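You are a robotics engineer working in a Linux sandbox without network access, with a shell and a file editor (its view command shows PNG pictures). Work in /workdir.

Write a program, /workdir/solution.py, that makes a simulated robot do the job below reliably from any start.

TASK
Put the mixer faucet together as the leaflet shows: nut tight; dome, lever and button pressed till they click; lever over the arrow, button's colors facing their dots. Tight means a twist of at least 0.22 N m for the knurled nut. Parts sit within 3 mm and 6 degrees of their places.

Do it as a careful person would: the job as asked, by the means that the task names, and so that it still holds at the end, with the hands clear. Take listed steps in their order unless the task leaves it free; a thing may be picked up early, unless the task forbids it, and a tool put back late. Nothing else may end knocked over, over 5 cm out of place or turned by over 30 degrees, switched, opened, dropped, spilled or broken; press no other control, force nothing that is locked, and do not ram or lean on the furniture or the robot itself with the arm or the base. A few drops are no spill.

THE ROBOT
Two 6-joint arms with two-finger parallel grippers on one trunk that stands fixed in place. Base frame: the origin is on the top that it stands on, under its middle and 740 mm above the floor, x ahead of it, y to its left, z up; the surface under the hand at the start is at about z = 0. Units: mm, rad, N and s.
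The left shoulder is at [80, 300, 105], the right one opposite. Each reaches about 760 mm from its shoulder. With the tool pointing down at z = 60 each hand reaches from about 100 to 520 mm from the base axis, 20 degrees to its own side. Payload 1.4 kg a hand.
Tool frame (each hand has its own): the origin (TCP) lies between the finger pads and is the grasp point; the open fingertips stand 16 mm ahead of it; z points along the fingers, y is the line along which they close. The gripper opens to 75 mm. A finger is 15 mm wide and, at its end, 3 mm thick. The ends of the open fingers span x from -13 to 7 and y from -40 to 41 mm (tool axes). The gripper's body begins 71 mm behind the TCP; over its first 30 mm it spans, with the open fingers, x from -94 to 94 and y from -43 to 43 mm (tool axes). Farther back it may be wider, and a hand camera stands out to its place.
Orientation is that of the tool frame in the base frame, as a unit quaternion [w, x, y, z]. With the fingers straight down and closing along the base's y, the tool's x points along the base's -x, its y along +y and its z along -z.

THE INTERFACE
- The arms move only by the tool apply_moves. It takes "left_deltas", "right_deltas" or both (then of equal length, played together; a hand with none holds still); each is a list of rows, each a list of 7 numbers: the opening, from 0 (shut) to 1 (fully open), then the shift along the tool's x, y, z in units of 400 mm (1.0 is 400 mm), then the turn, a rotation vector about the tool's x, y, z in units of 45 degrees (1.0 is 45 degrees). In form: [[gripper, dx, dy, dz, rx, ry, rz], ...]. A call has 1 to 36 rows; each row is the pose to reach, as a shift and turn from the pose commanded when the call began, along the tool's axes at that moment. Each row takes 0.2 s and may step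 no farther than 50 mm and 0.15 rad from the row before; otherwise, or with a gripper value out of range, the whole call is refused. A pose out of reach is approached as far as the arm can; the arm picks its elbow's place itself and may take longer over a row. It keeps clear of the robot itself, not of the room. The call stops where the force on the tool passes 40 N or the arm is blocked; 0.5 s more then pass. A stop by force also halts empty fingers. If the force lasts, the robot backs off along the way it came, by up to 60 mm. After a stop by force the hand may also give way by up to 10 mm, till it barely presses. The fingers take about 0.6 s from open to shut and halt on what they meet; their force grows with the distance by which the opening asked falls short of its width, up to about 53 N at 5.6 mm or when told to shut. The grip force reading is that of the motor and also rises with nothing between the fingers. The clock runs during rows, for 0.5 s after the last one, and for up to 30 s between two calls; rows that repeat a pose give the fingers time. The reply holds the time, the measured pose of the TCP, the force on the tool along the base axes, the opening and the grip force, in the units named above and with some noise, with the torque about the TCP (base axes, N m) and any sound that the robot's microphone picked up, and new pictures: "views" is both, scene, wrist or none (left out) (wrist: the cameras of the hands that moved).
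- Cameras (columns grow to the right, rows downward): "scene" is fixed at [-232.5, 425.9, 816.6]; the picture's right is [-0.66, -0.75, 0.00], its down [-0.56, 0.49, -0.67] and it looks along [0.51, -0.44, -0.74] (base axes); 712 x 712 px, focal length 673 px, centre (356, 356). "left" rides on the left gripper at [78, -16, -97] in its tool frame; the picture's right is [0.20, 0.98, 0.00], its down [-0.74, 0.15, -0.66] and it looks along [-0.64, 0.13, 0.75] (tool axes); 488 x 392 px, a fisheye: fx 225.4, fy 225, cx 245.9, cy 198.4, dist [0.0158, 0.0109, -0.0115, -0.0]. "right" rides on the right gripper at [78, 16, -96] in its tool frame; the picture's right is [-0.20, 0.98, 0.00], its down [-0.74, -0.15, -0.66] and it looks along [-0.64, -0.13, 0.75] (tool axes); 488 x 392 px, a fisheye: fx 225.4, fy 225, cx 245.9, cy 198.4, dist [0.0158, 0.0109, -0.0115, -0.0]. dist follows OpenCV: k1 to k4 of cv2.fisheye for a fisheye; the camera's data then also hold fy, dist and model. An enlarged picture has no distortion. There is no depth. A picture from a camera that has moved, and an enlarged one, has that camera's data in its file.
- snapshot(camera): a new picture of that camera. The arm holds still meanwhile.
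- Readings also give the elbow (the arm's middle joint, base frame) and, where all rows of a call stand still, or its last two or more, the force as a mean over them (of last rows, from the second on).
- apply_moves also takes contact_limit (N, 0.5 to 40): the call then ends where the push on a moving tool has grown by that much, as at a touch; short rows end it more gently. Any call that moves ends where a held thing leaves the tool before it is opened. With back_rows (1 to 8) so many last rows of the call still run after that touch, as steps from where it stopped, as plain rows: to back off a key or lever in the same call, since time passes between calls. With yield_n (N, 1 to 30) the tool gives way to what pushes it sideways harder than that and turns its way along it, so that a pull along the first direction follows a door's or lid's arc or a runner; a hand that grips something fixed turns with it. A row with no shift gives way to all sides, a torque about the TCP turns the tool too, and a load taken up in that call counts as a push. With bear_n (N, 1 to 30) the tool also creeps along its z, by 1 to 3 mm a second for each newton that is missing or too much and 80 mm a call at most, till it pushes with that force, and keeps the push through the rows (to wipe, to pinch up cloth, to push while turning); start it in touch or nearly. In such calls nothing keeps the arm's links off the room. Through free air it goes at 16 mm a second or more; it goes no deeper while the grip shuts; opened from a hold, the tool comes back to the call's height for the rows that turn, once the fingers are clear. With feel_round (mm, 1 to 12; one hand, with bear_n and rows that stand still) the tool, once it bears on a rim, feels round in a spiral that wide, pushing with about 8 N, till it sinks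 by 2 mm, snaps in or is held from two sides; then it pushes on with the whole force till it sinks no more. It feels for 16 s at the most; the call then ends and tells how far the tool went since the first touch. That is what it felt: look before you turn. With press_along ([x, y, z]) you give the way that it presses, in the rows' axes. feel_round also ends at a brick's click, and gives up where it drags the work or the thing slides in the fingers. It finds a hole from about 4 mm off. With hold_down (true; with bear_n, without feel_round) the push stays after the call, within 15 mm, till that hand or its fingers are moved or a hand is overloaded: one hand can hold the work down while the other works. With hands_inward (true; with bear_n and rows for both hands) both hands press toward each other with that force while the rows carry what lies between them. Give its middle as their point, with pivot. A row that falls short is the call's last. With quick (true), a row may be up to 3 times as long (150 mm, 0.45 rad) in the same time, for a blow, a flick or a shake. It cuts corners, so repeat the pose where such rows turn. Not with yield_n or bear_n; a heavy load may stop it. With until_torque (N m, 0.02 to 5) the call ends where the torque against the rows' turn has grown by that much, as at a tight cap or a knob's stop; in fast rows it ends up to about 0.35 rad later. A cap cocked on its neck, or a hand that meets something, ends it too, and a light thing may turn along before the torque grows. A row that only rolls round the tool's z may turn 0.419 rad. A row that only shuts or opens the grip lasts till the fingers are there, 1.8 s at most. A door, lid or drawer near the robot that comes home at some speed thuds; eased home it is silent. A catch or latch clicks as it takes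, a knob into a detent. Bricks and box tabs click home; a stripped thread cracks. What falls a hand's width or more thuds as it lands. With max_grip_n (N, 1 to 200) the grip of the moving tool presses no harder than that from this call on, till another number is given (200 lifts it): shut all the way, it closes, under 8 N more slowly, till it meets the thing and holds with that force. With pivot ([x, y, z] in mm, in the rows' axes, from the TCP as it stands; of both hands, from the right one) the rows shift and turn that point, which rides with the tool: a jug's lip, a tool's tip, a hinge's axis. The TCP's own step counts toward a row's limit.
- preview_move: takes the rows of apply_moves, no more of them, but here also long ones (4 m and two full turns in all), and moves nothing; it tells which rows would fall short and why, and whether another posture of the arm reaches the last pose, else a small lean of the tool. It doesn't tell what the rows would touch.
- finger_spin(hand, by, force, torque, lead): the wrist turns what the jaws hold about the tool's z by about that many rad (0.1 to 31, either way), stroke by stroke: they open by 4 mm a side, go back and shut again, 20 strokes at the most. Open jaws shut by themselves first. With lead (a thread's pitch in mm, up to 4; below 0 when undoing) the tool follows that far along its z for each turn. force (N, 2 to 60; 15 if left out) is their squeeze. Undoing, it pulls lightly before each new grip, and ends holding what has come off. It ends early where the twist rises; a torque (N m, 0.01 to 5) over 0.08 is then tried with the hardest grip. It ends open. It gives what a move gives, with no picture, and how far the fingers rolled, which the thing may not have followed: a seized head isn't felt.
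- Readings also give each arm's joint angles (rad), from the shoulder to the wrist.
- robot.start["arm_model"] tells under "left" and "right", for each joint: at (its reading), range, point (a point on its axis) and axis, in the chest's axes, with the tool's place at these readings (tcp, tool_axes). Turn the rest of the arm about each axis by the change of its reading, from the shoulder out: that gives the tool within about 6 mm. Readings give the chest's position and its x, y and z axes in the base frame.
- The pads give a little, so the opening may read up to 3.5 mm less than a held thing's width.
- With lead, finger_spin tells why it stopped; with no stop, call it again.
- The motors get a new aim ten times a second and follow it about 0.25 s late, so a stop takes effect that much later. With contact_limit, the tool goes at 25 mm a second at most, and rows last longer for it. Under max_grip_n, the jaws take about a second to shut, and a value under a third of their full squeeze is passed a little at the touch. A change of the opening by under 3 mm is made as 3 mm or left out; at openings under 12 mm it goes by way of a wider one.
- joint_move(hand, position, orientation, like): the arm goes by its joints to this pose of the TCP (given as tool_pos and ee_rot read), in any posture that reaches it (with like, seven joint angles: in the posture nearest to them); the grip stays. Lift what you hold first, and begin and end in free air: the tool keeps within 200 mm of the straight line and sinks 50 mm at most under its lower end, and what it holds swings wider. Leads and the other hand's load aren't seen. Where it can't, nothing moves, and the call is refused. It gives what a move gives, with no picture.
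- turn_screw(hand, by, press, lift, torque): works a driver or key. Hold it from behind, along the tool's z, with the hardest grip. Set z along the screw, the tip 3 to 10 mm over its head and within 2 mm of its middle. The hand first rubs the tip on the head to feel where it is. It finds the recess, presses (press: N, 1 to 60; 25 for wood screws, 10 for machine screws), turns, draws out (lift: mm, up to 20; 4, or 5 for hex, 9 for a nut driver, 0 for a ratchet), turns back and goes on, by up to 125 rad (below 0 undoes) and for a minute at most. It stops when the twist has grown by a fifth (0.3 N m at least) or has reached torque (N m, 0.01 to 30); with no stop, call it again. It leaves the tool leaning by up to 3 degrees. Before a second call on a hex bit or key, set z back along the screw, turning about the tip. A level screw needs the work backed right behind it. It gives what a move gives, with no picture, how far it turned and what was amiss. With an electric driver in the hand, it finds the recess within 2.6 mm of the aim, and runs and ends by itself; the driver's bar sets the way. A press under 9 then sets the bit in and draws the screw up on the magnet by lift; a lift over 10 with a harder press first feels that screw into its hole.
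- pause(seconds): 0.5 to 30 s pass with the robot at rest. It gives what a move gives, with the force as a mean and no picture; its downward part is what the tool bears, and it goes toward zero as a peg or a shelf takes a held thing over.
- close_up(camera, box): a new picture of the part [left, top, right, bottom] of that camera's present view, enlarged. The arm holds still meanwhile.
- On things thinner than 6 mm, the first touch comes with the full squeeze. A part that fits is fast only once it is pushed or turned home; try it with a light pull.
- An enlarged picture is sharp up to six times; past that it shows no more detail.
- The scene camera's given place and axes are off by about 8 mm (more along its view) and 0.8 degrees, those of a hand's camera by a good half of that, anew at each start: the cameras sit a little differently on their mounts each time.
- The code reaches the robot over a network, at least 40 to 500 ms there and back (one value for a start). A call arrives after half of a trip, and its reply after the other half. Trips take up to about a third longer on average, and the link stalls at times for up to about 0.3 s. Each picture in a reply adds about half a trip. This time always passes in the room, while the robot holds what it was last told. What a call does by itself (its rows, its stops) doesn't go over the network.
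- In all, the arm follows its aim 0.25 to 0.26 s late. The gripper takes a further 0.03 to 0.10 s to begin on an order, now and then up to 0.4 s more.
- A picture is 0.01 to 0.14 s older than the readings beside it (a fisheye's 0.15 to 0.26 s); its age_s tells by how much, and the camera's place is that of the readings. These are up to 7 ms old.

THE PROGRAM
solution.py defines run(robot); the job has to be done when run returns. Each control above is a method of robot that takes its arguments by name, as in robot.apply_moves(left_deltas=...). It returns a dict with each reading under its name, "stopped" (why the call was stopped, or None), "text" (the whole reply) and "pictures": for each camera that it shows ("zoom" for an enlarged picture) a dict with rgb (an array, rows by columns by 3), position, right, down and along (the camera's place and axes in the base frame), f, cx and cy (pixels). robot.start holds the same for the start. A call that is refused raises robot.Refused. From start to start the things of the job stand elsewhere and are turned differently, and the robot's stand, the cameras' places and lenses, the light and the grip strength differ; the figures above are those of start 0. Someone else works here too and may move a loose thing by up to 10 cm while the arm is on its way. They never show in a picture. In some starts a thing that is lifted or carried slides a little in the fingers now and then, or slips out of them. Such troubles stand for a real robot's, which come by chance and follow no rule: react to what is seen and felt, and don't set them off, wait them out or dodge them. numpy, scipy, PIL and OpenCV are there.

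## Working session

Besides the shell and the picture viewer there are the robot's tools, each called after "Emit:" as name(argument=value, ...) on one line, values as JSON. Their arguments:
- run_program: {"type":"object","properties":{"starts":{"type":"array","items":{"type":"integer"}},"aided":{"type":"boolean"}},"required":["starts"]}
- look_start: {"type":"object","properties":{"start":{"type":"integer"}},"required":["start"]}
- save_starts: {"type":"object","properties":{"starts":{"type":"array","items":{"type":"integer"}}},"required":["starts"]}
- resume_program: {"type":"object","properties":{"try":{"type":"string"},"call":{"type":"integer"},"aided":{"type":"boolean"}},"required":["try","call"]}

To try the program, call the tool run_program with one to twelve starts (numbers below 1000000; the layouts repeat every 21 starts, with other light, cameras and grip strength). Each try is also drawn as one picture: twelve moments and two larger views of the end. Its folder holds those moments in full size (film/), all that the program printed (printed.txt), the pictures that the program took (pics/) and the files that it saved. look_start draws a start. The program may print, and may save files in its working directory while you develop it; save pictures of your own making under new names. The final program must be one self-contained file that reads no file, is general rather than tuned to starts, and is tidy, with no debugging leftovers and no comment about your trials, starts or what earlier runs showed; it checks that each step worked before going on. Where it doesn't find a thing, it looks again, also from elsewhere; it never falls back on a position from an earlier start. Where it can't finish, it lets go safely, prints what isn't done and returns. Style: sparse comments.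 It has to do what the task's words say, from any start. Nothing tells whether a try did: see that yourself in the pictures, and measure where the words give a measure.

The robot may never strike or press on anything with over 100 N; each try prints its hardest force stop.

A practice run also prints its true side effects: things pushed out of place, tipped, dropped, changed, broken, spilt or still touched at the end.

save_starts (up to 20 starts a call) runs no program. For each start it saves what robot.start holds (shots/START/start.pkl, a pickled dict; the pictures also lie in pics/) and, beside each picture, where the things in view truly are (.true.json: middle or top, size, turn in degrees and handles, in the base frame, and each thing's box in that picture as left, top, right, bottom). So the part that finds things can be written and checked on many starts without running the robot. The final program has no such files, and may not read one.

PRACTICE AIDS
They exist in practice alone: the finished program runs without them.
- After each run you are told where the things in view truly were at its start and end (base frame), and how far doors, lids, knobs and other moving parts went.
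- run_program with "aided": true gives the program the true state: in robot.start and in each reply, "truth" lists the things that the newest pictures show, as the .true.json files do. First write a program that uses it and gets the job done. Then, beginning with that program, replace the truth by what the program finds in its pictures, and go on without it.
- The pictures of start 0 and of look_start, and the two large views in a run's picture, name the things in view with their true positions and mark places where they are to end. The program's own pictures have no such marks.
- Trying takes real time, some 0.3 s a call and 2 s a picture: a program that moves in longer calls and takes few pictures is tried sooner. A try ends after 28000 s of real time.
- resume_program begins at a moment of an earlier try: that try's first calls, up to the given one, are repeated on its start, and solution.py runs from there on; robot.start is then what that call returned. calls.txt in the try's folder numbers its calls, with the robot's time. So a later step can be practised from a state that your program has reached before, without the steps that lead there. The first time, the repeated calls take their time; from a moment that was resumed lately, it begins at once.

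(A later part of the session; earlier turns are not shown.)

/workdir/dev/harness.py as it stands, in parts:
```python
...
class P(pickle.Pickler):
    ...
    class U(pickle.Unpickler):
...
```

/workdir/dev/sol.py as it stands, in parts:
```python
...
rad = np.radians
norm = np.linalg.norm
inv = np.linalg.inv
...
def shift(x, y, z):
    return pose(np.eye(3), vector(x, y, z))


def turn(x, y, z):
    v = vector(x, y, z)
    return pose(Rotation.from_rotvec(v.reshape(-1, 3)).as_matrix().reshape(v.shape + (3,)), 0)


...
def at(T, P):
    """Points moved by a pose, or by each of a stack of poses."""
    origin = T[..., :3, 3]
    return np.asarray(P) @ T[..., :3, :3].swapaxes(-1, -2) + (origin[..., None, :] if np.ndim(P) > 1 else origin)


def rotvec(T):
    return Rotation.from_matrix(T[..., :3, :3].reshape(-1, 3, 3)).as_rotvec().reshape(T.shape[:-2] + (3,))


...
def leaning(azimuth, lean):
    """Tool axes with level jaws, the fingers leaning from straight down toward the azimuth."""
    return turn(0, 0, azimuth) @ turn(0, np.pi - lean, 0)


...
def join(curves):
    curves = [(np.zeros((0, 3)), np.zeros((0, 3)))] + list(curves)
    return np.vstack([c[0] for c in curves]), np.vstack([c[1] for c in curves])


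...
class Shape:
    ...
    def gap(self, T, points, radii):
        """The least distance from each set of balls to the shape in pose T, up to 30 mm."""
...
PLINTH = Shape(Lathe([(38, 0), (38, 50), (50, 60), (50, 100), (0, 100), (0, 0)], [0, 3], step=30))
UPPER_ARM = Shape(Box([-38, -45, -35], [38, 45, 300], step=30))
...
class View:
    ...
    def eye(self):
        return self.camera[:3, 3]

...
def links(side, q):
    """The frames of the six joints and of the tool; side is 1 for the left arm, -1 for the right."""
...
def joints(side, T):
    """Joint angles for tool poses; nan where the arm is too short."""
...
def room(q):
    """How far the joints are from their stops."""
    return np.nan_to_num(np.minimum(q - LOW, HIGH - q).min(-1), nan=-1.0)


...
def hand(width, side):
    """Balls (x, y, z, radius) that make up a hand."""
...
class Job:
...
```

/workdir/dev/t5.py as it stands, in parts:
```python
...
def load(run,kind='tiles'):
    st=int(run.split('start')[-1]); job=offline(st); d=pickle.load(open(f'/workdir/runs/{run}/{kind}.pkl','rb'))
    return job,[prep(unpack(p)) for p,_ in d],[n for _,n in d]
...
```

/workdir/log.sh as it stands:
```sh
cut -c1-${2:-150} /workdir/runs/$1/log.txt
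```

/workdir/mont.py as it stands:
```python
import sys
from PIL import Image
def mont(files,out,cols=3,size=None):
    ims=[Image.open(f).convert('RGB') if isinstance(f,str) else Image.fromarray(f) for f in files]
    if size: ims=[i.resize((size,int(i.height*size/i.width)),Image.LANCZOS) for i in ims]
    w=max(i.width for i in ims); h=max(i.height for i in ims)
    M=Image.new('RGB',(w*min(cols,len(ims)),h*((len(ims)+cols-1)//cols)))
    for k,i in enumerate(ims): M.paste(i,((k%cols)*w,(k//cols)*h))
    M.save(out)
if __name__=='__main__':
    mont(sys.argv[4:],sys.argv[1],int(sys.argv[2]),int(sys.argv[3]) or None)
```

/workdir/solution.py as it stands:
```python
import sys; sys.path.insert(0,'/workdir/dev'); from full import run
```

```bash
cd /workdir; ./log.sh 033_start2 150 | sed -n '/done foot/,$p' | cut -c1-130 | head -70; echo; ./log.sh 033_start5 150 | sed -n '/done lever/,$p'
```

```text
== CKPT call 129 t=376.7 real=352 wait=230 pics=48 rss=400 done foot ring
lower glide ring left 7.3 spare 15 h -0.0 [-35. 135.   0.] yaw 80.0 tilt 0.0 lean 1.0
  pre #15 lower glide ring: [-158.24  469.42   -0.21] yaw -144.5 tilt 0.6 score 0.93
   [136] left hand out of reach, approached as far as the arm can: row 2 (row 2: the arm would meet the robot's body; short by 17.
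  pre #16 lower glide ring: [-158.07  469.46    0.09] yaw -144.5 tilt 0.2 score 0.93
  pre #17 lower glide ring: [-158.14  469.73    0.36] yaw -144.5 tilt 0.5 score 0.92
lower glide ring: the left hand does not get down
lower glide ring left 8.2 spare 15 h 1.0 [-35. 135.   0.] yaw -20.0 tilt 0.0 lean -13.0
  pre #18 lower glide ring: [-159.85  470.36    0.82] yaw -144.5 tilt 0.3 score 0.92
   [168] left hand out of reach, approached as far as the arm can: row 1 (row 1: the arm would meet the robot's body; short by 19.
  pre #19 lower glide ring: [-160.21  470.19    0.33] yaw -144.5 tilt 0.8 score 0.92
   [170] left hand out of reach, approached as far as the arm can: row 1 (row 1: the arm would meet the robot's body; short by 21.
   [171] left hand out of reach, approached as far as the arm can: row 1 (row 1: the arm would meet the robot's body; short by 6.0
  pre #20 lower glide ring: [-159.9   470.48    0.64] yaw -144.5 tilt 0.4 score 0.92
   [174] left hand out of reach, approached as far as the arm can: row 1 (row 1: joint 4 at its end (1 is at the shoulder); short 
lower glide ring: the left hand does not get down
lower glide ring left 10.5 spare 15 h 1.0 [-35. 135.   0.] yaw -140.0 tilt 0.0 lean -13.0
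   [197] left hand out of reach, approached as far as the arm can: row 1 (row 1: joint 4 at its end (1 is at the shoulder); short 
  pre #21 lower glide ring: [-160.19  470.76    0.46] yaw -144.5 tilt 0.4 score 0.91
   [200] left hand out of reach, approached as far as the arm can: row 7 (row 7: the arm would meet the robot's body; short by 5.0
  pre #22 lower glide ring: [-160.35  470.37    1.05] yaw -144.5 tilt 0.5 score 0.91
   [202] left hand out of reach, approached as far as the arm can: row 1 (row 1: the arm would meet the robot's body; short by 17.
   [203] left hand out of reach, approached as far as the arm can: row 1 (row 1: the arm would meet the robot's body; short by 7.0
  pre #23 lower glide ring: [-160.25  470.1     0.08] yaw -144.5 tilt 0.4 score 0.91
   [205] left hand out of reach, approached as far as the arm can: row 2 (row 2: joint 4 at its end (1 is at the shoulder); short 
   [206] left hand out of reach, approached as far as the arm can: row 1 (row 1: joint 4 at its end (1 is at the shoulder); short 
lower glide ring: the left hand does not get down
lower glide ring left 11.7 spare 15 h 0.0 [-35. 135.   0.] yaw -40.0 tilt 0.0 lean -6.0
   [229] left hand out of reach, approached as far as the arm can: row 6 (row 6: joint 4 at its end (1 is at the shoulder); short 
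  pre #24 lower glide ring: [-160.77  470.19    0.42] yaw -144.6 tilt 0.5 score 0.90
   [231] left hand out of reach, approached as far as the arm can: row 2 (row 2: the arm would meet the robot's body; short by 29.
  pre #25 lower glide ring: [-159.77  469.53    0.57] yaw -144.6 tilt 0.5 score 0.91
   [233] left hand out of reach, approached as far as the arm can: row 1 (row 1: the arm would meet the robot's body; short by 17.
   [234] left hand out of reach, approached as far as the arm can: row 1 (row 1: the arm would meet the robot's body; short by 10.
  pre #26 lower glide ring: [-160.03  469.49   -0.14] yaw -144.6 tilt 0.6 score 0.92
   [236] left hand out of reach, approached as far as the arm can: row 2 (row 2: joint 4 at its end (1 is at the shoulder); short 
   [237] left hand out of reach, approached as far as the arm can: row 1 (row 1: joint 4 at its end (1 is at the shoulder); short 
lower glide ring: the left hand does not get down
lower glide ring left 12.2 spare 15 h 2.0 [-35. 135.   0.] yaw -120.0 tilt 0.0 lean -20.0
   [260] left hand out of reach, approached as far as the arm can: row 1 (row 1: joint 4 at its end (1 is at the shoulder); short 
  pre #27 lower glide ring: [-160.6   470.4     0.36] yaw -144.6 tilt 0.8 score 0.90
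   [262] left hand out of reach, approached as far as the arm can: row 6 (row 6: the arm would meet the robot's body; short by 2.0
  pre #28 lower glide ring: [-160.25  469.73    0.34] yaw -144.6 tilt 0.3 score 0.89
   [264] left hand out of reach, approached as far as the arm can: row 1 (row 1: the arm would meet the robot's body; short by 18.
   [265] left hand out of reach, approached as far as the arm can: row 1 (row 1: the arm would meet the robot's body; short by 6.0
  pre #29 lower glide ring: [-160.22  469.78    0.48] yaw -144.6 tilt 0.3 score 0.89
   [267] left hand out of reach, approached as far as the arm can: row 1 (row 1: joint 4 at its end (1 is at the shoulder); short 
lower glide ring: the left hand does not get down
lower glide ring left 13.9 spare 15 h -0.0 [-35. 135.   0.] yaw 80.0 tilt 0.0 lean 1.0
   [291] left hand out of reach, approached as far as the arm can: row 3 (row 3: joint 4 at its end (1 is at the shoulder); short 
   [292] left hand out of reach, approached as far as the arm can: row 10 (row 10: the arm would meet the robot's body; short by 9
  pre #30 lower glide ring: [-160.38  470.61    0.25] yaw -144.6 tilt 0.5 score 0.62
   [294] left hand out of reach, approached as far as the arm can: row 5 (row 5: the arm would meet the robot's body; short by 7.0
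  pre #31 lower glide ring: [-160.33  469.62    0.74] yaw -144.6 tilt 2.8 score 0.49
lower glide ring: the lower glide ring is no longer there
   [296] left hand out of reach, approached as far as the arm can: row 6 (row 6: joint 4 at its end (1 is at the shoulder); short 
  find #32 lower glide ring: [-161.11  468.76    1.22] yaw 107.2 tilt 0.2 score 0.87
lower glide ring left 14.2 spare 15 h -0.0 [-35. 135.   0.] yaw 80.0 tilt 0.0 lean 1.0
   [305] left hand out of reach, approached as far as the arm can: row 8 (row 8: the arm would meet the robot's body; short by 11.
  pre #33 lower glide ring: [-158.55  469.29    0.18] yaw 107.2 tilt 0.5 score 0.92
   [307] left hand out of reach, approached as far as the arm can: row 2 (row 2: the arm would meet the robot's body; short by 14.
  pre #34 lower glide ring: [-158.27  469.29    0.36] yaw 107.2 tilt 0.5 score 0.93
   [309] left hand out of reach, approached as far as the arm can: row 1 (row 1: the arm would meet the robot's body; short by 17.
   [310] left hand out of reach, approached as far as the arm can: row 1 (row 1: the arm would meet the robot's body; short by 9.0
  pre #35 lower glide ring: [-158.38  469.2     0.43] yaw 107.2 tilt 0.4 score 0.94
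   [312] left hand out of reach, approached as far as the arm can: row 1 (row 1: the arm would meet the robot's body; short by 18.
lower glide ring: the left hand does not get down
lower glide ring left 14.9 spare 15 h 1.0 [-35. 135.   0.] yaw 80.0 tilt 0.0 lean -13.0
   [337] left hand out of reach, approached as far as the arm can: row 4 (row 4: the arm would meet the robot's body; short by 12.
  pre #36 lower glide ring: [-158.36  468.62   -0.01] yaw 107.2 tilt 1.1 score 0.86

== CKPT call 551 t=1065.7 real=1171 wait=985 pics=126 rss=546 done lever
button right 4.1 spare 15 h 11.0 [  0.   0. 168.] yaw 0.0 tilt 0.0 lean 29.0
  pre #72 button: [-141.98 -213.41   -0.25] yaw 25.6 tilt 0.5 score 0.89
  pre #73 button: [-141.47 -213.07   -0.57] yaw 25.9 tilt 0.3 score 0.92
  pre #74 button: [-141.76 -211.66   -0.9 ] yaw 25.3 tilt 0.3 score 0.97
  grasp miss [0.78 0.17 0.57] width 13.5 [ 0.4 -1.9  3.4]
   slip 0.89 0.89 [-0.41 -0.75  0.44] [0.02 0.43 0.92]
  hand #75 button: [  2.98  -0.32 191.75] yaw -4.3 tilt 2.1 score 0.89
   moved in hand [ 1.49  0.44 -0.3 ] [-0.6  -2.42 -4.39]
== CKPT call 567 t=1089.5 real=1189 wait=1000 pics=130 rss=546 hover button
  trim [-0.03  0.33 -0.63]
   slip 0.93 0.92 [-0.06 -0.11  0.07] [ 0.02 -0.06 -0.21]
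  hand #76 button: [  1.23   2.15 182.13] yaw 1.2 tilt 0.6 score 0.92
   moved in hand [ 0.4   0.45 -0.26] [0.11 0.08 1.  ]
  settle [-0.01 -0.42  0.26] [ -0.05  -0.09 177.26] yaw -0.3 tilt 0.2
    slide 171.3 [ -0.39  -0.19 173.93] yaw -0.3 tilt 0.1 [1.1 0.3 1.2]
    slide 169.0 [  0.23   0.47 171.91] yaw 0.2 tilt 0.2 [0.5 1.  2.5]
  seat #77 button: [  0.65   0.18 172.44] yaw 0.6 tilt 11.1 score 0.49
  seat #78 button: [  0.17   2.45 169.83] yaw -2.5 tilt 4.4 score 0.41
  seat #79 button: [  0.13   2.61 169.8 ] yaw 6.7 tilt 3.5 score 0.39
button right 4.1 spare 15 h 11.0 [  0.   0. 168.] yaw 0.0 tilt 0.0 lean 29.0
  pre #80 button: [ -4.33  -2.11 172.02] yaw -21.1 tilt 12.5 score 0.33
button: the button is no longer there
  seat #81 button: [ -0.9    0.07 168.8 ] yaw -2.5 tilt 8.0 score 0.35
  seat #82 button: [  0.09  -0.36 173.73] yaw -25.3 tilt 11.2 score 0.37
  seat #83 button: [  1.04   0.97 170.57] yaw 15.8 tilt 9.8 score 0.34
no truth foot ring
  tray [ 19.36 303.95   0.04] yaw -0.4 tilt 0.0 ['[ 20. 305.   0.] yaw 0.0 tilt 0.0']
  tray [  10.35 -287.29    0.2 ] yaw 0.6 tilt 0.1 ['[   5. -285.    0.] yaw 0.0 tilt 0.0']
  seat #84 button: [  0.18  -0.63 173.03] yaw -144.7 tilt 10.5 score 0.30
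  seat #85 button: [ -0.04   0.62 167.07] yaw 170.0 tilt 7.0 score 0.37
  seat #86 button: [ -0.35   0.96 167.96] yaw 48.4 tilt 7.1 score 0.34
no truth foot ring
  tray [ 17.44 305.06  -0.19] yaw -0.3 tilt 0.1 ['[ 20. 305.   0.] yaw 0.0 tilt 0.0']
  tray [  10.2  -286.3     0.17] yaw 0.9 tilt 0.1 ['[   5. -285.    0.] yaw 0.0 tilt 0.0']
  seat #87 button: [  1.29   2.43 168.47] yaw 1.7 tilt 1.2 score 0.36
  seat #88 button: [  0.44   0.33 169.2 ] yaw 88.7 tilt 11.8 score 0.34
  seat #89 button: [ -0.39   2.95 170.66] yaw 5.6 tilt 1.5 score 0.41
no truth foot ring
  tray [ 21.1  305.63  -0.58] yaw -0.1 tilt 0.1 ['[ 20. 305.   0.] yaw 0.0 tilt 0.0']
  tray [   9.68 -288.14   -0.29] yaw -0.1 tilt 0.1 ['[   5. -285.    0.] yaw 0.0 tilt 0.0']
  seat #90 button: [  1.67  -0.7  171.09] yaw -126.7 tilt 2.0 score 0.29
  seat #91 button: [  0.53  -0.46 174.29] yaw -31.1 tilt 18.1 score 0.43
  seat #92 button: [ -0.3   -0.61 175.17] yaw -14.5 tilt 14.2 score 0.35
Stopped: the button is not found. Not mounted: button
END 1467.7 1451.5351169109344
```

```bash
cd /workdir; ./log.sh 033_start1 150 | sed -n '/done lever/,/done button/p' | grep -v "^   slip"; cd runs; python3 ../mont.py ../m.png 4 400 033_start5/v_076_hand.jpg 033_start5/v_077_seat.jpg 033_start5/v_078_seat.jpg 033_start5/v_080_pre.jpg 033_start1/v_068_hand.jpg 033_start1/v_069_seat.jpg 033_start1/v_071_seat.jpg 033_start1/v_086_seat.jpg
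```

```text
== CKPT call 511 t=1193.8 real=1255 wait=1087 pics=116 rss=506 done lever
button right 5.5 spare 15 h 10.0 [  0.   0. 168.] yaw 0.0 tilt 0.0 lean 22.0
  pre #64 button: [ -68.81 -409.37    6.16] yaw 140.9 tilt 1.4 score 0.93
  pre #65 button: [ -66.58 -408.26    6.06] yaw 142.1 tilt 0.7 score 0.90
  pre #66 button: [ -67.62 -409.41    5.28] yaw 141.6 tilt 0.4 score 0.91
  grasp miss [-0.72  0.34 -0.81] width 13.5 [0.5 0.2 1.1]
  hand #67 button: [  5.14   2.19 192.85] yaw -2.5 tilt 0.7 score 0.98
   moved in hand [ 3.4   3.33 -0.88] [ 0.86 -1.02 -1.65]
== CKPT call 528 t=1233.8 real=1284 wait=1113 pics=120 rss=506 hover button
  trim [-0.25  0.45  0.16]
  hand #68 button: [ -0.15  -0.39 184.82] yaw -0.3 tilt 0.2 score 0.98
   moved in hand [ 0.05  0.26 -0.21] [-0.01 -0.18 -0.32]
  settle [-0.71 -0.07  0.15] [ -0.96   0.38 177.15] yaw 0.1 tilt 0.1
    slide 171.1 [  0.41   1.   172.03] yaw -0.1 tilt 0.0 [0.4 2.3 1.3]
    slide 169.0 [  0.45   1.25 171.64] yaw -0.1 tilt 0.6 [-0.9  1.3  1.8]
  seat #69 button: [ -1.21  -0.46 170.26] yaw 11.9 tilt 10.4 score 0.51
  seat #70 button: [ -0.69  -0.09 169.74] yaw 7.1 tilt 12.1 score 0.46
  seat #71 button: [  0.1   -0.72 170.26] yaw 3.8 tilt 20.1 score 0.66
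button left 5.2 spare 15 h 12.0 [  0.   0. 168.] yaw 0.0 tilt 0.0 lean 36.0
  pre #72 button: [  0.06  -0.85 170.02] yaw 0.9 tilt 22.5 score 0.92
  pre #73 button: [  0.51  -1.59 170.21] yaw 1.0 tilt 23.1 score 0.93
  pre #74 button: [  0.52  -1.36 169.97] yaw 1.5 tilt 22.5 score 0.97
  grasp miss [ 0.11 -0.06 -0.57] width 13.5 [-0.3  1.   2.5]
  hand #75 button: [  1.81   2.86 191.03] yaw 2.8 tilt 0.6 score 0.92
   moved in hand [ 1.63  0.71 -1.45] [-0.52  0.02  3.05]
== CKPT call 567 t=1300.8 real=1340 wait=1161 pics=132 rss=506 hover button
  trim [ 1.56  0.8  -0.71]
  hand #76 button: [ -0.54  -0.12 186.86] yaw -0.6 tilt 0.3 score 0.92
   moved in hand [ 0.22 -0.21 -0.12] [-0.11  0.03 -0.49]
  settle [ 0.36  1.21 -1.73] [  1.92   2.01 175.27] yaw 0.0 tilt 0.1
    slide 169.3 [  2.29   0.08 171.01] yaw 0.0 tilt 0.1 [ 0.5 -1.3  2.1]
  seat #77 button: [  0.05   0.42 168.5 ] yaw -5.1 tilt 0.9 score 0.81
  pre #78 button: [ -0.17  -0.33 168.67] yaw -4.7 tilt 0.2 score 0.76
  pre #79 button: [ -0.37  -0.52 169.14] yaw -3.5 tilt 0.7 score 0.79
  pre #80 button: [ -0.95  -0.76 169.37] yaw -4.2 tilt 1.1 score 0.85
   [596] heard: snap
  grasp miss [-0.06 -0.04  0.88] width 0.0 [0.9 0.3 0.4]
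button: the fingers missed the button
  seat #81 button: [  0.44   0.71 167.72] yaw -6.9 tilt 3.6 score 0.74
  seat #82 button: [  0.57   0.39 167.75] yaw -7.9 tilt 3.3 score 0.74
  pre #83 button: [  1.35   0.59 167.31] yaw -6.8 tilt 6.8 score 0.67
  pre #84 button: [ -0.4    0.95 167.58] yaw -6.0 tilt 0.2 score 0.89
  pre #85 button: [ -0.01  -0.47 167.32] yaw -5.4 tilt 0.8 score 0.89
  grasp miss [ 0.54 -0.34 -1.48] width 13.5 [0.2 1.4 0.6]
  seat #86 button: [  0.6    0.22 167.93] yaw -0.2 tilt 4.2 score 0.71
  push 3 [ -4.31  -1.3  178.87] [-0.47  0.85  0.19] [1.1 0.8 2.9] 0.0
  push 7 [ -4.64  -1.67 178.17] [-0.41  0.92  0.26] [1.1 0.8 4.9] 0.0
  push 11 [ -5.03  -1.68 177.41] [-0.43  1.19  0.21] [1.  0.4 8.4] 0.0
  push 15 [ -6.45  -1.67 176.45] [-0.58  1.36  0.32] [ 1.4  0.6 11.8] 0.0
  push 19 [ -7.37  -2.67 175.5 ] [-0.62  1.64  0.42] [-0.2  0.7 16.2] 0.0
  push 23 [ -8.    -2.11 173.62] [-0.64  1.83  0.46] [ 0.7 -0.3 17.1] 0.0
  push 27 [ -8.65  -2.7  169.6 ] [-1.14  2.6   0.5 ] [ 1.1  0.8 20.2] 0.0
  push 31 [ -9.68  -2.52 169.12] [-1.14  2.75  0.55] [ 0.7  1.6 23. ] 0.0
  push 35 [-10.26  -2.65 168.46] [-1.18  3.01  0.55] [ 1.9 -0.4 26.2] 0.0
  push 39 [-10.71  -2.68 167.49] [-1.26  3.17  0.58] [ 0.7  1.2 29.2] 0.0
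  push 43 [-11.31  -2.18 167.19] [-1.18  3.23  0.63] [ 0.8  1.8 31.5] 0.0
  push 47 [-11.64  -2.7  166.51] [-1.25  3.32  0.63] [ 1.2  1.5 35.8] 0.0
The button does not click.
button right 6.8 spare 15 h 12.0 [  0.   0. 168.] yaw 0.0 tilt 0.0 lean 36.0
  pre #87 button: [  0.34   0.79 167.62] yaw 1.2 tilt 1.5 score 0.77
  pre #88 button: [  0.24  -0.44 167.95] yaw 1.2 tilt 0.5 score 0.89
  pre #89 button: [  0.84  -0.05 167.17] yaw 2.0 tilt 0.2 score 0.92
  grasp miss [ 0.41 -0.07  0.34] width 13.5 [0.1 1.  2.3]
   [656] heard: pop
  hand #90 button: [  1.94   1.26 196.21] yaw -5.7 tilt 1.3 score 0.91
   moved in hand [ 1.14  0.41 -0.32] [ 0.75 -0.06 -5.7 ]
== CKPT call 657 t=1448.0 real=1461 wait=1263 pics=154 rss=506 hover button
  trim [ 0.54 -0.99 -0.05]
  hand #91 button: [  0.16  -0.57 185.34] yaw 0.1 tilt 0.9 score 0.92
   moved in hand [-0.09 -0.19 -0.04] [-0.22 -0.03  0.28]
  settle [-0.24  0.39  0.07] [  0.3   -0.6  177.07] yaw 0.4 tilt 0.1
    slide 171.1 [  1.75  -1.16 173.15] yaw -0.1 tilt 0.4 [0.7 1.  0.7]
    slide 169.0 [  1.57  -0.77 172.31] yaw 0.0 tilt 0.7 [1.6 1.6 3.1]
    wiggle 0 [2. 0.] 6.0 [0. 0.] [  2.08  -1.23 167.9 ] yaw 0.1 tilt 0.6 [-1.7  0.6 -0.4]
  seat #92 button: [ -0.36   0.33 169.02] yaw 3.2 tilt 1.9 score 0.73
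  push 3 [ -2.13  -1.96 180.26] [-0.4   0.45 -0.16] [1.6 0.1 2. ] 0.0
  push 7 [ -2.91  -1.88 179.3 ] [-0.4   0.74 -0.26] [1.6 0.6 5.2] 0.0
  push 11 [ -3.56  -3.16 177.67] [-0.65  0.9  -0.32] [1.5 0.5 8.6] 0.0
   [684] heard: snap
  push 15 [ -4.21  -2.39 176.2 ] [-0.63  1.13 -0.26] [1.2 0.2 9.7] 0.0
  seat #93 button: [  0.19   0.51 167.39] yaw 2.5 tilt 2.4 score 0.71
  truth [('d button', [315.0, -113.0, 174.0], -87.0, 0), ('et block', [315.0, -113.0, 61.0], -90.0, 0)]
== CKPT call 688 t=1492.2 real=1501 wait=1299 pics=161 rss=506 done button
```

View /workdir/m.png

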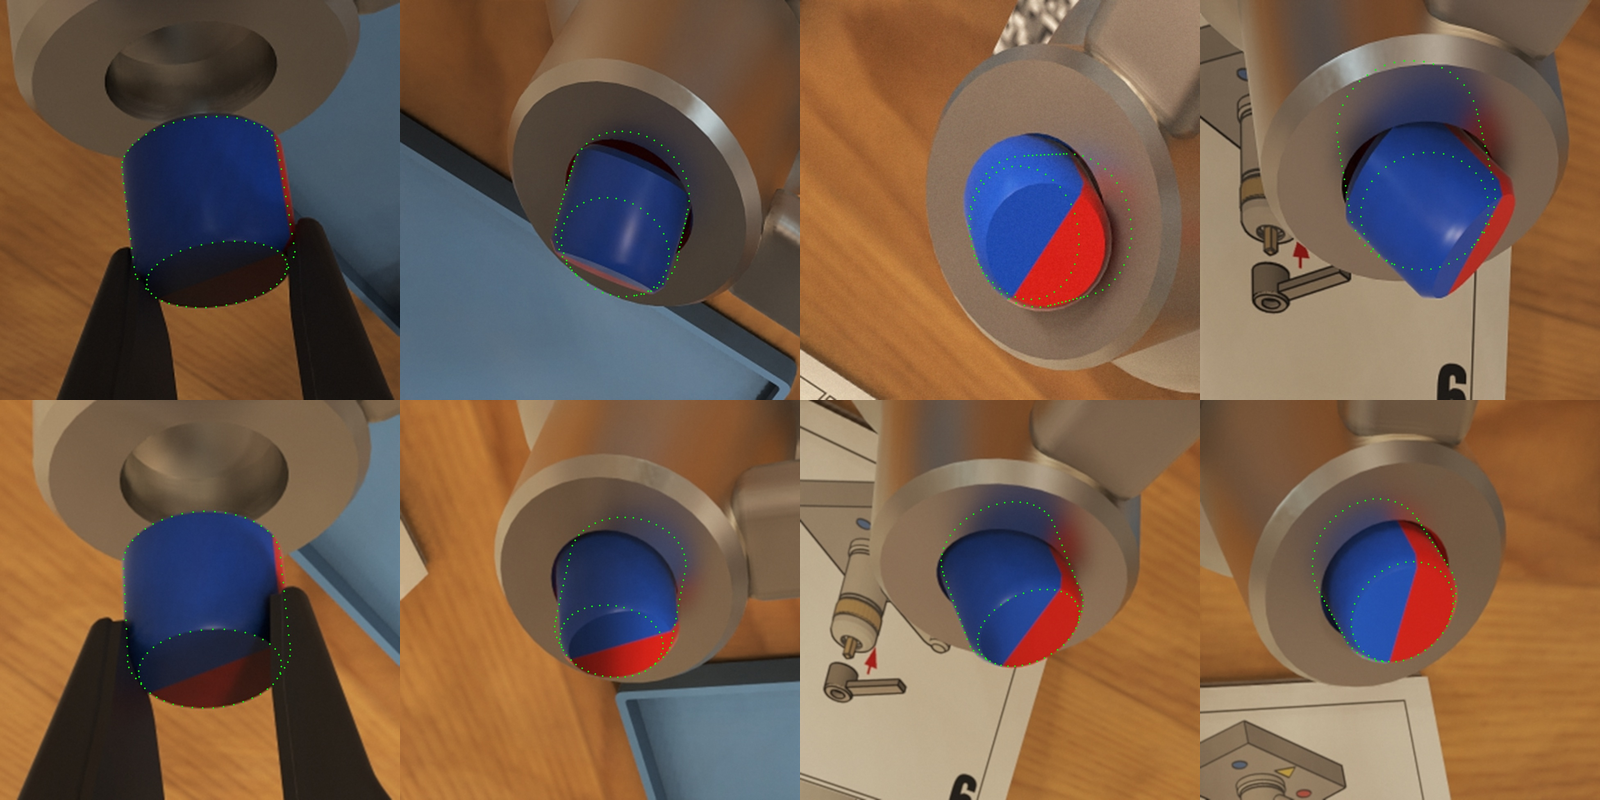

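```bash
cd /workdir; ls runs/033_start2/film | head -20; grep -o "row [0-9]*: [^;]*;[^)]*)" runs/033_start2/log.txt | cut -d: -f2 | cut -c1-60 | sed 's/short by.*//' | sort | uniq -c; grep "\[136\]\|\[168\]" runs/033_start2/log.txt; cd runs/033_start2/film; python3 /workdir/mont.py /workdir/m.png 2 700 $(ls | sed -n '5p;7p')
```

```text
00_0s.png
01_30s.png
02_68s.png
03_112s.png
04_154s.png
05_225s.png
06_300s.png
07_386s.png
08_486s.png
09_667s.png
10_822s.png
11_961s.png
     22  joint 4 at its end (1 is at the shoulder); 
     40  the arm would meet the robot's body; 
   [136] left hand out of reach, approached as far as the arm can: row 2 (row 2: the arm would meet the robot's body; short by 17.0 mm and 0.0 rad)
   [168] left hand out of reach, approached as far as the arm can: row 1 (row 1: the arm would meet the robot's body; short by 19.0 mm and 0.0 rad)
```

View /workdir/m.png

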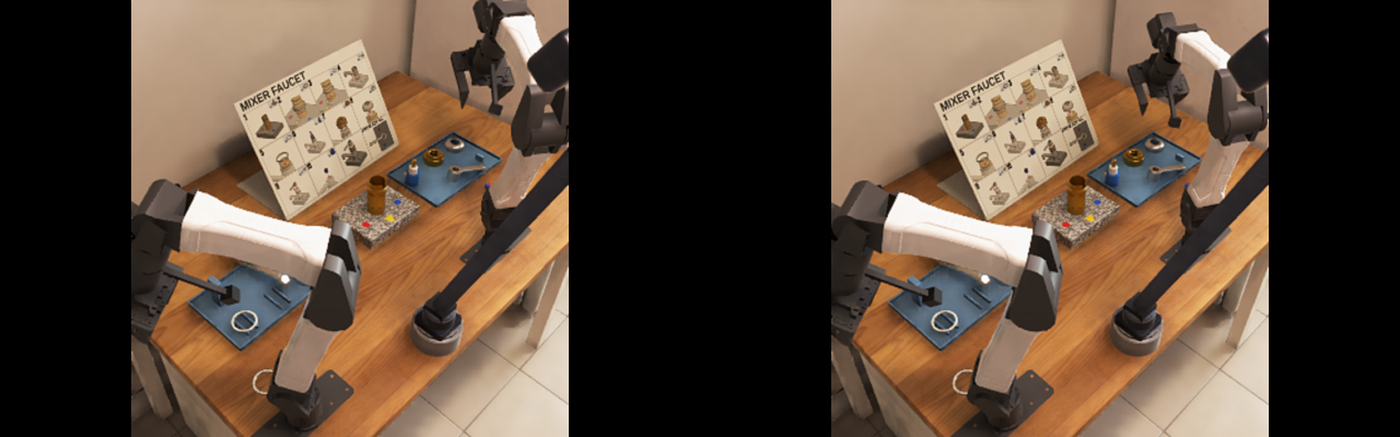

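```bash
cd /workdir; cat > dev/probe1.py <<'E'
from harness import *
def run(robot):
    job=Job(robot); arm=job.arms[0]; out=[]
    here=links(1,arm.aim)[-1]
    for z in (8,80):
      for lean in (-30,-15,0,15,30):
        for az in range(-120,121,20):
            rs=np.arange(230,55,-5)
            T=shift(60+rs,300,z)@leaning(rad(az),rad(lean))
            ok=room(joints(1,T))>0.01
            if not ok.any(): continue
            rs,T=rs[ok],T[ok]
            st=inv(here)@T
            rows=np.c_[np.ones(len(st)),st[:,:3,3]/400,rotvec(st)/(np.pi/4)]
            try: r=robot.preview_move(left_deltas=rows.tolist())
            except robot.Refused as e: print(z,lean,az,'refused',e); continue
            out.append((z,lean,az,rs,r['text']))
            if len(out)<4: print(r)
    pickle.dump(out,open('probe.pkl','wb'))
E
echo "import sys; sys.path.insert(0,'/workdir/dev'); from probe1 import run" > solution.py
```

```text
(no output)
```

Emit:
run_program(starts=[2], aided=true)

```text
start 2: the program ran to its end; ended at 32 s after 122 calls; force stops 0; side effects: none; picture: runs/034_start2/film.png
truly, at the start (base frame, mm): foot ring middle [294.0, 77.0, 10.0], turned -88.0 degrees; glide ring middle [288.0, 253.0, 15.0], turned -88.0 degrees; glide ring middle [157.0, 306.0, 2.0], turned -25.0 degrees; swivel spout middle [385.0, 150.0, 32.0], turned -81.0 degrees; valve cartridge middle [339.0, -323.0, 42.0], turned 143.0 degrees; knurled nut middle [357.0, -435.0, 18.0], turned -92.0 degrees; dome cover middle [354.0, -523.0, 13.0], turned -92.0 degrees; faucet lever middle [258.0, -447.0, 16.0], turned -23.0 degrees; hot and cold button middle [191.0, -450.0, 7.0], turned 81.0 degrees; parts tray middle [333.0, 167.0, 37.0], turned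 -88.0 degrees; parts tray middle [315.0, -434.0, 11.0], turned -92.0 degrees; faucet block middle [315.0, -163.0, 61.0], turned -90.0 degrees
truly, at the end (base frame, mm): foot ring middle [294.0, 77.0, 10.0], turned -88.0 degrees; glide ring middle [288.0, 253.0, 15.0], turned -88.0 degrees; glide ring middle [157.0, 306.0, 2.0], turned -25.0 degrees; swivel spout middle [385.0, 150.0, 32.0], turned -81.0 degrees; valve cartridge middle [339.0, -323.0, 42.0], turned 143.0 degrees; knurled nut middle [357.0, -435.0, 18.0], turned -92.0 degrees; dome cover middle [354.0, -523.0, 13.0], turned -92.0 degrees; faucet lever middle [258.0, -447.0, 16.0], turned -23.0 degrees; hot and cold button middle [191.0, -450.0, 7.0], turned 81.0 degrees; parts tray middle [333.0, 167.0, 37.0], turned -88.0 degrees; parts tray middle [315.0, -434.0, 11.0], turned -92.0 degrees; faucet block middle [315.0, -163.0, 61.0], turned -90.0 degrees
```

```bash
cd /workdir; cut -c1-900 runs/034_start2/log.txt | head -8; python3 - <<'E'
import pickle,re
o=pickle.load(open('runs/034_start2/probe.pkl','rb'))
print(o[40][:3],o[40][4][:1500])
E
```

```text
{'stopped': None, 'text': "left hand would fall short: row 19, 20, 21, 22, 23, 24, 25, 26, 27, 28, 29, 30, 31, 32, 33, 34, 35 (row 19: the arm would meet the robot's body; short by 5.0 mm and 0.0 rad; no clear posture reaches the last pose from here)", 'left hand would fall short': "row 19, 20, 21, 22, 23, 24, 25, 26, 27, 28, 29, 30, 31, 32, 33, 34, 35 (row 19: the arm would meet the robot's body; short by 5.0 mm and 0.0 rad; no clear posture reaches the last pose from here)", 'truth': [{'name': 'foot ring', 'centre': [294.0, 77.0, 10.0], 'size': [56.0, 56.0, 11.0], 'yaw': -88.0, 'tilt': 0, 'foot_top_z': [4.0, 15.0]}, {'name': 'glide ring',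 'centre': [288.0, 253.0, 15.0], 'size': [50.0, 50.0, 4.0], 'yaw': -88.0, 'tilt': 0, 'foot_top_z': [13.0, 17.0]}, {'name': 'glide ring', 'centre': [157.0, 306.0, 2.0], 'size': [50.0, 50.0, 4.0], 'yaw': -25.0, 'tilt': 0, 'foot_top_z': [0.0, 4.0]}, {'nam
{'stopped': None, 'text': "left hand would fall short: row 24, 25, 26, 27, 28, 29, 30, 31, 32, 33, 34, 35 (row 24: the arm would meet the robot's body; short by 7.0 mm and 0.0 rad; no clear posture reaches the last pose from here)", 'left hand would fall short': "row 24, 25, 26, 27, 28, 29, 30, 31, 32, 33, 34, 35 (row 24: the arm would meet the robot's body; short by 7.0 mm and 0.0 rad; no clear posture reaches the last pose from here)", 'truth': [{'name': 'foot ring', 'centre': [294.0, 77.0, 10.0], 'size': [56.0, 56.0, 11.0], 'yaw': -88.0, 'tilt': 0, 'foot_top_z': [4.0, 15.0]}, {'name': 'glide ring', 'centre': [288.0, 253.0, 15.0], 'size': [50.0, 50.0, 4.0], 'yaw': -88.0, 'tilt': 0, 'foot_top_z': [13.0, 17.0]}, {'name': 'glide ring', 'centre': [157.0, 306.0, 2.0], 'size': [50.0, 50.0, 4.0], 'yaw': -25.0, 'tilt': 0, 'foot_top_z': [0.0, 4.0]}, {'name': 'swivel spout', 'centre': [385.0, 15
{'stopped': None, 'text': "left hand would fall short: row 28, 29, 30, 31, 32, 33, 34, 35 (row 28: the arm would meet the robot's body; short by 3.0 mm and 0.0 rad; no clear posture reaches the last pose from here)", 'left hand would fall short': "row 28, 29, 30, 31, 32, 33, 34, 35 (row 28: the arm would meet the robot's body; short by 3.0 mm and 0.0 rad; no clear posture reaches the last pose from here)", 'truth': [{'name': 'foot ring', 'centre': [294.0, 77.0, 10.0], 'size': [56.0, 56.0, 11.0], 'yaw': -88.0, 'tilt': 0, 'foot_top_z': [4.0, 15.0]}, {'name': 'glide ring', 'centre': [288.0, 253.0, 15.0], 'size': [50.0, 50.0, 4.0], 'yaw': -88.0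, 'tilt': 0, 'foot_top_z': [13.0, 17.0]}, {'name': 'glide ring', 'centre': [157.0, 306.0, 2.0], 'size': [50.0, 50.0, 4.0], 'yaw': -25.0, 'tilt': 0, 'foot_top_z': [0.0, 4.0]}, {'name': 'swivel spout', 'centre': [385.0, 150.0, 32.0], 'size': [51.0, 170.0
(8, 15, -80) left hand would fall short: row 23, 24, 25, 26, 27, 28, 29, 30, 31, 32, 33, 34, 35 (row 23: the arm would meet the robot's body; short by 4.0 mm and 0.0 rad; no clear posture reaches the last pose from here)
```

```bash
cd /workdir/dev; cat > probe1b.py <<'E'
from harness import *
import re
o=pickle.load(open('../runs/034_start2/probe.pkl','rb'))
tab={}
for z,lean,az,rs,t in o:
    m=re.search(r'\(row (\d+): ([^;]*)',t)
    if not m: tab[z,lean,az]=f'<{rs[-1]}'; continue
    k=int(m.group(1))-1
    T=shift(60+rs[k],300,z)@leaning(rad(az),rad(lean)); b=hand(75,1); P=at(T,b[:,:3])-[60,300,0]
    F=links(1,joints(1,T)); 
    g=PLINTH.gap(np.eye(4),P[None],b[:,3])[0]; u=UPPER_ARM.gap(F[1],at(T,b[:,:3])[None],b[:,3])[0]
    tab[z,lean,az]=f"{rs[k]}{'' if 'body' in m.group(2) else '*'}({g:.0f},{u:.0f})"
for z in (8,80):
    print('z',z,' '.join(f'{a:>11}' for a in range(-120,121,20)))
    for lean in (-30,-15,0,15,30): print(f'{lean:4}',' '.join(f'{tab.get((z,lean,a),"-"):>11}' for a in range(-120,121,20)))
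E
python3 probe1b.py
```

```text
z 8        -120        -100         -80         -60         -40         -20           0          20          40          60          80         100         120
 -30  140(11,-1)   115(2,-8)    95(0,-0) 105(26,-15)  110(30,-9)  110(30,-4)  100(29,-9)  80(24,-25)  60(-2,-19)    75(-2,2)   90(-2,-2)   115(2,-8)   130(2,-5)
 -15   145(14,2)   120(7,-7)  105(-0,-7)    95(9,-7) 125(18,-15)  135(19,-3)  130(19,-5) 100(13,-25)   70(7,-13)    85(2,-7)   110(4,-4)   120(7,-7)   145(14,2)
   0  140(10,-4)   120(7,-5)   115(3,-4)   105(5,-4)  130(2,-16)   160(9,-5)  160(10,-4) 125(-0,-19)   85(5,-13)   110(9,-2)   120(8,-3)  125(12,-3)  140(10,-4)
  15           - 125(12,-13)   120(7,-5)   115(3,-2)  140(2,-10)  185(9,-11)  190(11,-6) 145(-1,-15)  100(2,-15)    120(8,1)  125(12,-1) 125(12,-13)           -
  30           -        <170  120(7,-18)  120(-0,-7)  165(19,14)   185(-3,9)   190(-4,9)  170(11,10)   130(13,6)  120(-0,-7)  120(7,-18)        <170           -
z 80        -120        -100         -80         -60         -40         -20           0          20          40          60          80         100         120
 -30  145(14,-6)  120(16,-7)  105(10,-9)   95(4,-14)   85(3,-18)  85(17,-15)  80(26,-16)  65(-0,-23)    85(3,-6)    95(4,-5)  110(15,-6)  120(16,-7)  145(14,-6)
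 -15   145(20,1) 115(13,-11)  110(13,-9)  100(11,-3)   85(6,-24)  95(29,-18)  95(30,-16)   65(3,-30)    85(6,-3)  100(11,-3)  110(13,-9)  120(18,-7)   145(20,1)
   0   135(20,2)  120(20,-5)  115(16,-4)   110(17,1)  95(18,-22) 120(30,-14) 120(30,-13)  70(11,-24)   90(13,-7)   110(17,1)  115(16,-4)  120(20,-5)   135(20,2)
  15           -  115(16,-4)  120(19,-1)  115(17,-3) 105(21,-10)  160(30,-5)  160(30,-6)  75(10,-15)  95(12,-14)  115(17,-3)  120(19,-1)  115(16,-4)           -
  30           -        <170   125(21,1)  125(20,-6)  120(12,-7)  190(14,-6)  200(17,-2) 135(10,-14) 105(11,-11)  125(20,-6)  120(16,-3)        <170           -
```

```bash
cd /workdir; cat > dev/probe1.py <<'E'
from harness import *
def run(robot):
    job=Job(robot); out=[]; g=np.random.default_rng(1)
    def ask(arm,T,op,kind):
        ok=room(joints(arm.side,T))>0.02
        if ok.sum()<6 or not ok[0]: return
        n=np.argmin(np.r_[ok,False]); T=T[:n]
        st=inv(links(arm.side,arm.aim)[-1])@T
        rows=np.c_[np.full(len(st),op),st[:,:3,3]/400,rotvec(st)/(np.pi/4)]
        try: r=robot.preview_move(**{arm.name+'_deltas':rows.tolist()})
        except robot.Refused as e: print('refused',e); return
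        out.append((kind,arm.side,op,T,r['text']))
    while len(out)<700:
        arm=job.arms[g.random()<.25]; z=g.uniform(0,1)**2*200+5; az=g.uniform(-2.1,2.1)*g.choice([1,.5]); d=g.uniform(-1.3,1.3)
        rs=np.arange(235,55,-5)
        ask(arm,shift(60,300*arm.side,z)@turn(0,0,d)@shift(rs,0,0)@leaning(az,g.uniform(-.7,.7))@turn(g.normal()*.15,0,0),g.choice([.3,.85]),'base')
    while len(out)<820:
        arm=job.arms[0]; z=g.uniform(0,1)**2*200+5; rs=np.arange(250,70,-5); d=g.uniform(-.6,1.2)
        p=np.c_[rs*np.cos(d),rs*np.sin(d)]; a=np.arctan2(p[-1,1]-300,p[-1,0]-60)
        ask(arm,shift(*p.T,z)@leaning(a+g.uniform(-1.8,1.8),g.uniform(-.2,.7)),.85,'mast')
    for lean in (30,40,50):
        ask(job.arms[1],shift(np.arange(330,150,-5),np.linspace(200,306,36),10)@leaning(rad(80),rad(lean)),.85,'cross')
    pickle.dump(out,open('probe.pkl','wb'))
E
```

```text
(no output)
```

Emit:
run_program(starts=[2], aided=true)

```text
start 2: the program ran to its end; ended at 213 s after 823 calls; force stops 0; side effects: none; picture: runs/035_start2/film.png
truly, at the start (base frame, mm): foot ring middle [294.0, 77.0, 10.0], turned -88.0 degrees; glide ring middle [288.0, 253.0, 15.0], turned -88.0 degrees; glide ring middle [157.0, 306.0, 2.0], turned -25.0 degrees; swivel spout middle [385.0, 150.0, 32.0], turned -81.0 degrees; valve cartridge middle [339.0, -323.0, 42.0], turned 143.0 degrees; knurled nut middle [357.0, -435.0, 18.0], turned -92.0 degrees; dome cover middle [354.0, -523.0, 13.0], turned -92.0 degrees; faucet lever middle [258.0, -447.0, 16.0], turned -23.0 degrees; hot and cold button middle [191.0, -450.0, 7.0], turned 81.0 degrees; parts tray middle [333.0, 167.0, 37.0], turned -88.0 degrees; parts tray middle [315.0, -434.0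, 11.0], turned -92.0 degrees; faucet block middle [315.0, -163.0, 61.0], turned -90.0 degrees
truly, at the end (base frame, mm): foot ring middle [294.0, 77.0, 10.0], turned -88.0 degrees; glide ring middle [288.0, 253.0, 15.0], turned -88.0 degrees; glide ring middle [157.0, 306.0, 2.0], turned -25.0 degrees; swivel spout middle [385.0, 150.0, 32.0], turned -81.0 degrees; valve cartridge middle [339.0, -323.0, 42.0], turned 143.0 degrees; knurled nut middle [357.0, -435.0, 18.0], turned -92.0 degrees; dome cover middle [354.0, -523.0, 13.0], turned -92.0 degrees; faucet lever middle [258.0, -447.0, 16.0], turned -23.0 degrees; hot and cold button middle [191.0, -450.0, 7.0], turned 81.0 degrees; parts tray middle [333.0, 167.0, 37.0], turned -88.0 degrees; parts tray middle [315.0, -434.0, 11.0], turned -92.0 degrees; faucet block middle [315.0, -163.0, 61.0], turned -90.0 degrees
```

```bash
cd /workdir/dev; cat > probe1b.py <<'E'
from harness import *
import re, collections
o=pickle.load(open('../runs/035_start2/probe.pkl','rb'))
D=[]; why=collections.Counter()
for kind,side,op,T,t in o:
    m=re.search(r'\(row (\d+): ([^;]*)',t); k=int(m.group(1))-1 if m else None; w=m.group(2) if m else 'ok'
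    why[kind,w[:40]]+=1
    if kind=='cross': print(t[:200])
    if kind=='mast' and m and 'body' in w:
        b=hand(64,1); P=at(T[k],b[:,:3]); F=links(1,joints(1,T[k])); L=np.concatenate([at(F[2], np.linspace([0, 0, 30], [245, 0, 60], 5)), F[4][None, :3, 3]])
        r=np.r_[norm(P[:,:2],axis=1)-b[:,3],norm(L[:,:2],axis=1)-42]; i=r.argmin(); D.append((np.r_[P,L][i,2],r[i],k,i-len(P)))
print(why); print(np.array(sorted(D)).round()[::2].T)
E
python3 probe1b.py
```

```text
right hand would fall short: row 28 (row 28: the arm would meet the other arm; short by 7.0 mm and 0.0 rad; no clear posture reaches the last pose from here; it does with the tool turned by [0.209, 0.
right hand would fall short: row 29, 30, 31, 32, 33, 34, 35, 36 (row 29: the arm would meet the other arm; short by 6.0 mm and 0.0 rad; no clear posture reaches the last pose from here)
right hand would fall short: row 28, 29, 30, 31, 32, 33, 34, 35, 36 (row 28: the arm would meet the other arm; short by 5.0 mm and 0.0 rad; no clear posture reaches the last pose from here)
Counter({('base', "the arm would meet the robot's body"): 584, ('base', 'ok'): 112, ('mast', "the arm would meet the robot's body"): 77, ('mast', 'ok'): 41, ('base', 'joint 4 at its end (1 is at the shoulder'): 4, ('cross', 'the arm would meet the other arm'): 3, ('mast', 'joint 6 at its end (1 is at the shoulder'): 2})
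[[  38.   68.   69.   70.   73.   74.   77.   86.   89.   91.   91.   93.   94.  103.  104.  105.  109.  111.  112.  114.  119.  123.  125.  141.  144.  145.  147.  153.  163.  166.  171.
   172.  180.  224.  224.  273.  298.  303.  335.]
 [ 157.   35.   55.   23.   43.  146.   36.   31.  139.   26.   26.  155.  140.   44.   33.  157.  183.   29.   30.   26.   27.    5.   14.   17.    6.   -5.   38.    0.   10.   -4.   26.
   141.  155.   -6.    3.  147.    1.   35.   -6.]
 [   0.   21.   27.   17.   30.    0.   21.   26.    0.   16.   18.    0.    0.   29.   29.    5.    0.   34.   23.   29.   30.   27.   30.   29.   31.   25.   33.   31.   34.   33.   34.
     0.    0.   28.   33.    0.   35.   29.   29.]
 [  -1.  -46.  -13.   -1.  -34.  -46.  -46.  -32. -142.   -1.   -1.  -29.  -29.  -28.  -44.  -46.  -46.   -1.  -33.  -33.  -46.   -1.  -46.  -33.  -46.   -1.   -1.  -32.  -28.  -31.   -1.
   -46.  -46.   -1.  -32.    4.    3.    2.    4.]]
```

```bash
cd /workdir/dev; cat > probe1c.py <<'E'
from harness import *
import re
o=pickle.load(open('../runs/035_start2/probe.pkl','rb'))
S=[]
for kind,side,op,T,t in o:
    if kind!='base': continue
    m=re.search(r'\(row (\d+): ([^;]*)',t); k=int(m.group(1))-1 if m else None
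    if m and 'body' not in m.group(2): continue
    if k==0: typ,U=-1,T[0]
    elif k is None: typ,U=1,T[-1]
    else: typ,U=0,T[k].copy(); U[:3,3]=(T[k,:3,3]+T[k-1,:3,3])/2
    F=links(side,joints(side,U)); S.append((side,op,typ,U,F))
side=np.array([s[0] for s in S]); op=np.array([s[1] for s in S]); typ=np.array([s[2] for s in S]); U=np.array([s[3] for s in S]); F=np.array([s[4] for s in S])
M=np.array([np.diag([1,s,1,1.]) for s in side])
A=M@inv(F[:,0])@U@M; B=M@inv(F[:,1])@U@M   # mirrored to left
def rbox(P,c,h,r):
    d=abs(P-c)-np.maximum(np.abs(h)-r,0); return norm(np.maximum(d,0),axis=-1)+np.minimum(d.max(-1),0)-r
def gaps(x,w):
    b=hand(w,1); b[-1]=x[:4]; b[-4:-1,3]=x[4]; b[-4:-1,2]=x[5]
    PA,PB=at(A,b[:,:3]),at(B,b[:,:3])
    d=np.stack([np.hypot(PA[...,0],PA[...,1]),PA[...,2]+105],-1)-[x[6],x[7]]
    g=np.stack([norm(np.maximum(d,0),axis=-1)+np.minimum(d.max(-1),0), rbox(PA,[x[8],0,x[9]],x[10:13],x[13]), rbox(PB,[x[14],0,150],[x[15],x[16],x[17]],x[18])],-1)-b[:,3,None]
    return g
def res(x,w):
    g=gaps(x,w).min((1,2)); return np.where(typ==0,g,np.where(typ>0,np.minimum(g,0),np.maximum(g,0)))
x0=np.array([84,-16,-104,22,12,-108, 42,50, 10,-10,45,45,40,20, 0,36,42,185,20.])
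for w in (75,30):
    r=res(x0,w); print(w,'op .3',np.median(r[(op<.5)&(typ==0)]),'op .85',np.median(r[(op>.5)&(typ==0)]))
for w in (75,):
    s=least_squares(lambda x:np.r_[res(x,w),0.1*(x-x0)],x0,loss='soft_l1',f_scale=2,diff_step=1e-2,max_nfev=30)
    r=res(s.x,w); print(s.x.round(1),np.percentile(r[typ==0],[1,5,25,50,75,95,99]),np.sort(r[typ>0])[:4],np.sort(r[typ<0])[-4:])
    g=gaps(s.x,w)[typ==0]; print('which',np.bincount(g.min(1).argmin(1)),np.bincount(np.clip(g.min(2).argmin(1)-g.shape[1]+34,0,99)))
    for sel,n in ((op<.5,'shut'),(side<0,'right')): print(n,np.percentile(r[(typ==0)&sel],[5,50,95]))
E
python3 probe1c.py
```

```text
75 op .3 -0.6008522950169599 op .85 -0.3075735486859976
30 op .3 2.926349012150684 op .85 1.690300121753463
[  54.3  -15.3 -136.2   32.    30.4 -162.3   31.    50.    12.3   -0.8   56.5   29.5   39.1   29.6   13.1   47.9   14.6  164.2   14.4] [-24.96 -11.81  -4.13  -0.71   3.1   23.14  39.09] [-10.99  -5.67  -5.53  -3.71] [93.81 95.59 95.64 97.83]
which [  2 147 399] [ 85   0   0   0   0   0   1   0   0   0   2   5   0   0   0   9   6   0   0   0   3  60   3   5   7  71   0   2   0   0   8   3  30 248]
shut [-10.47  -0.83  20.46]
right [-10.35  -0.8   25.5 ]
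```

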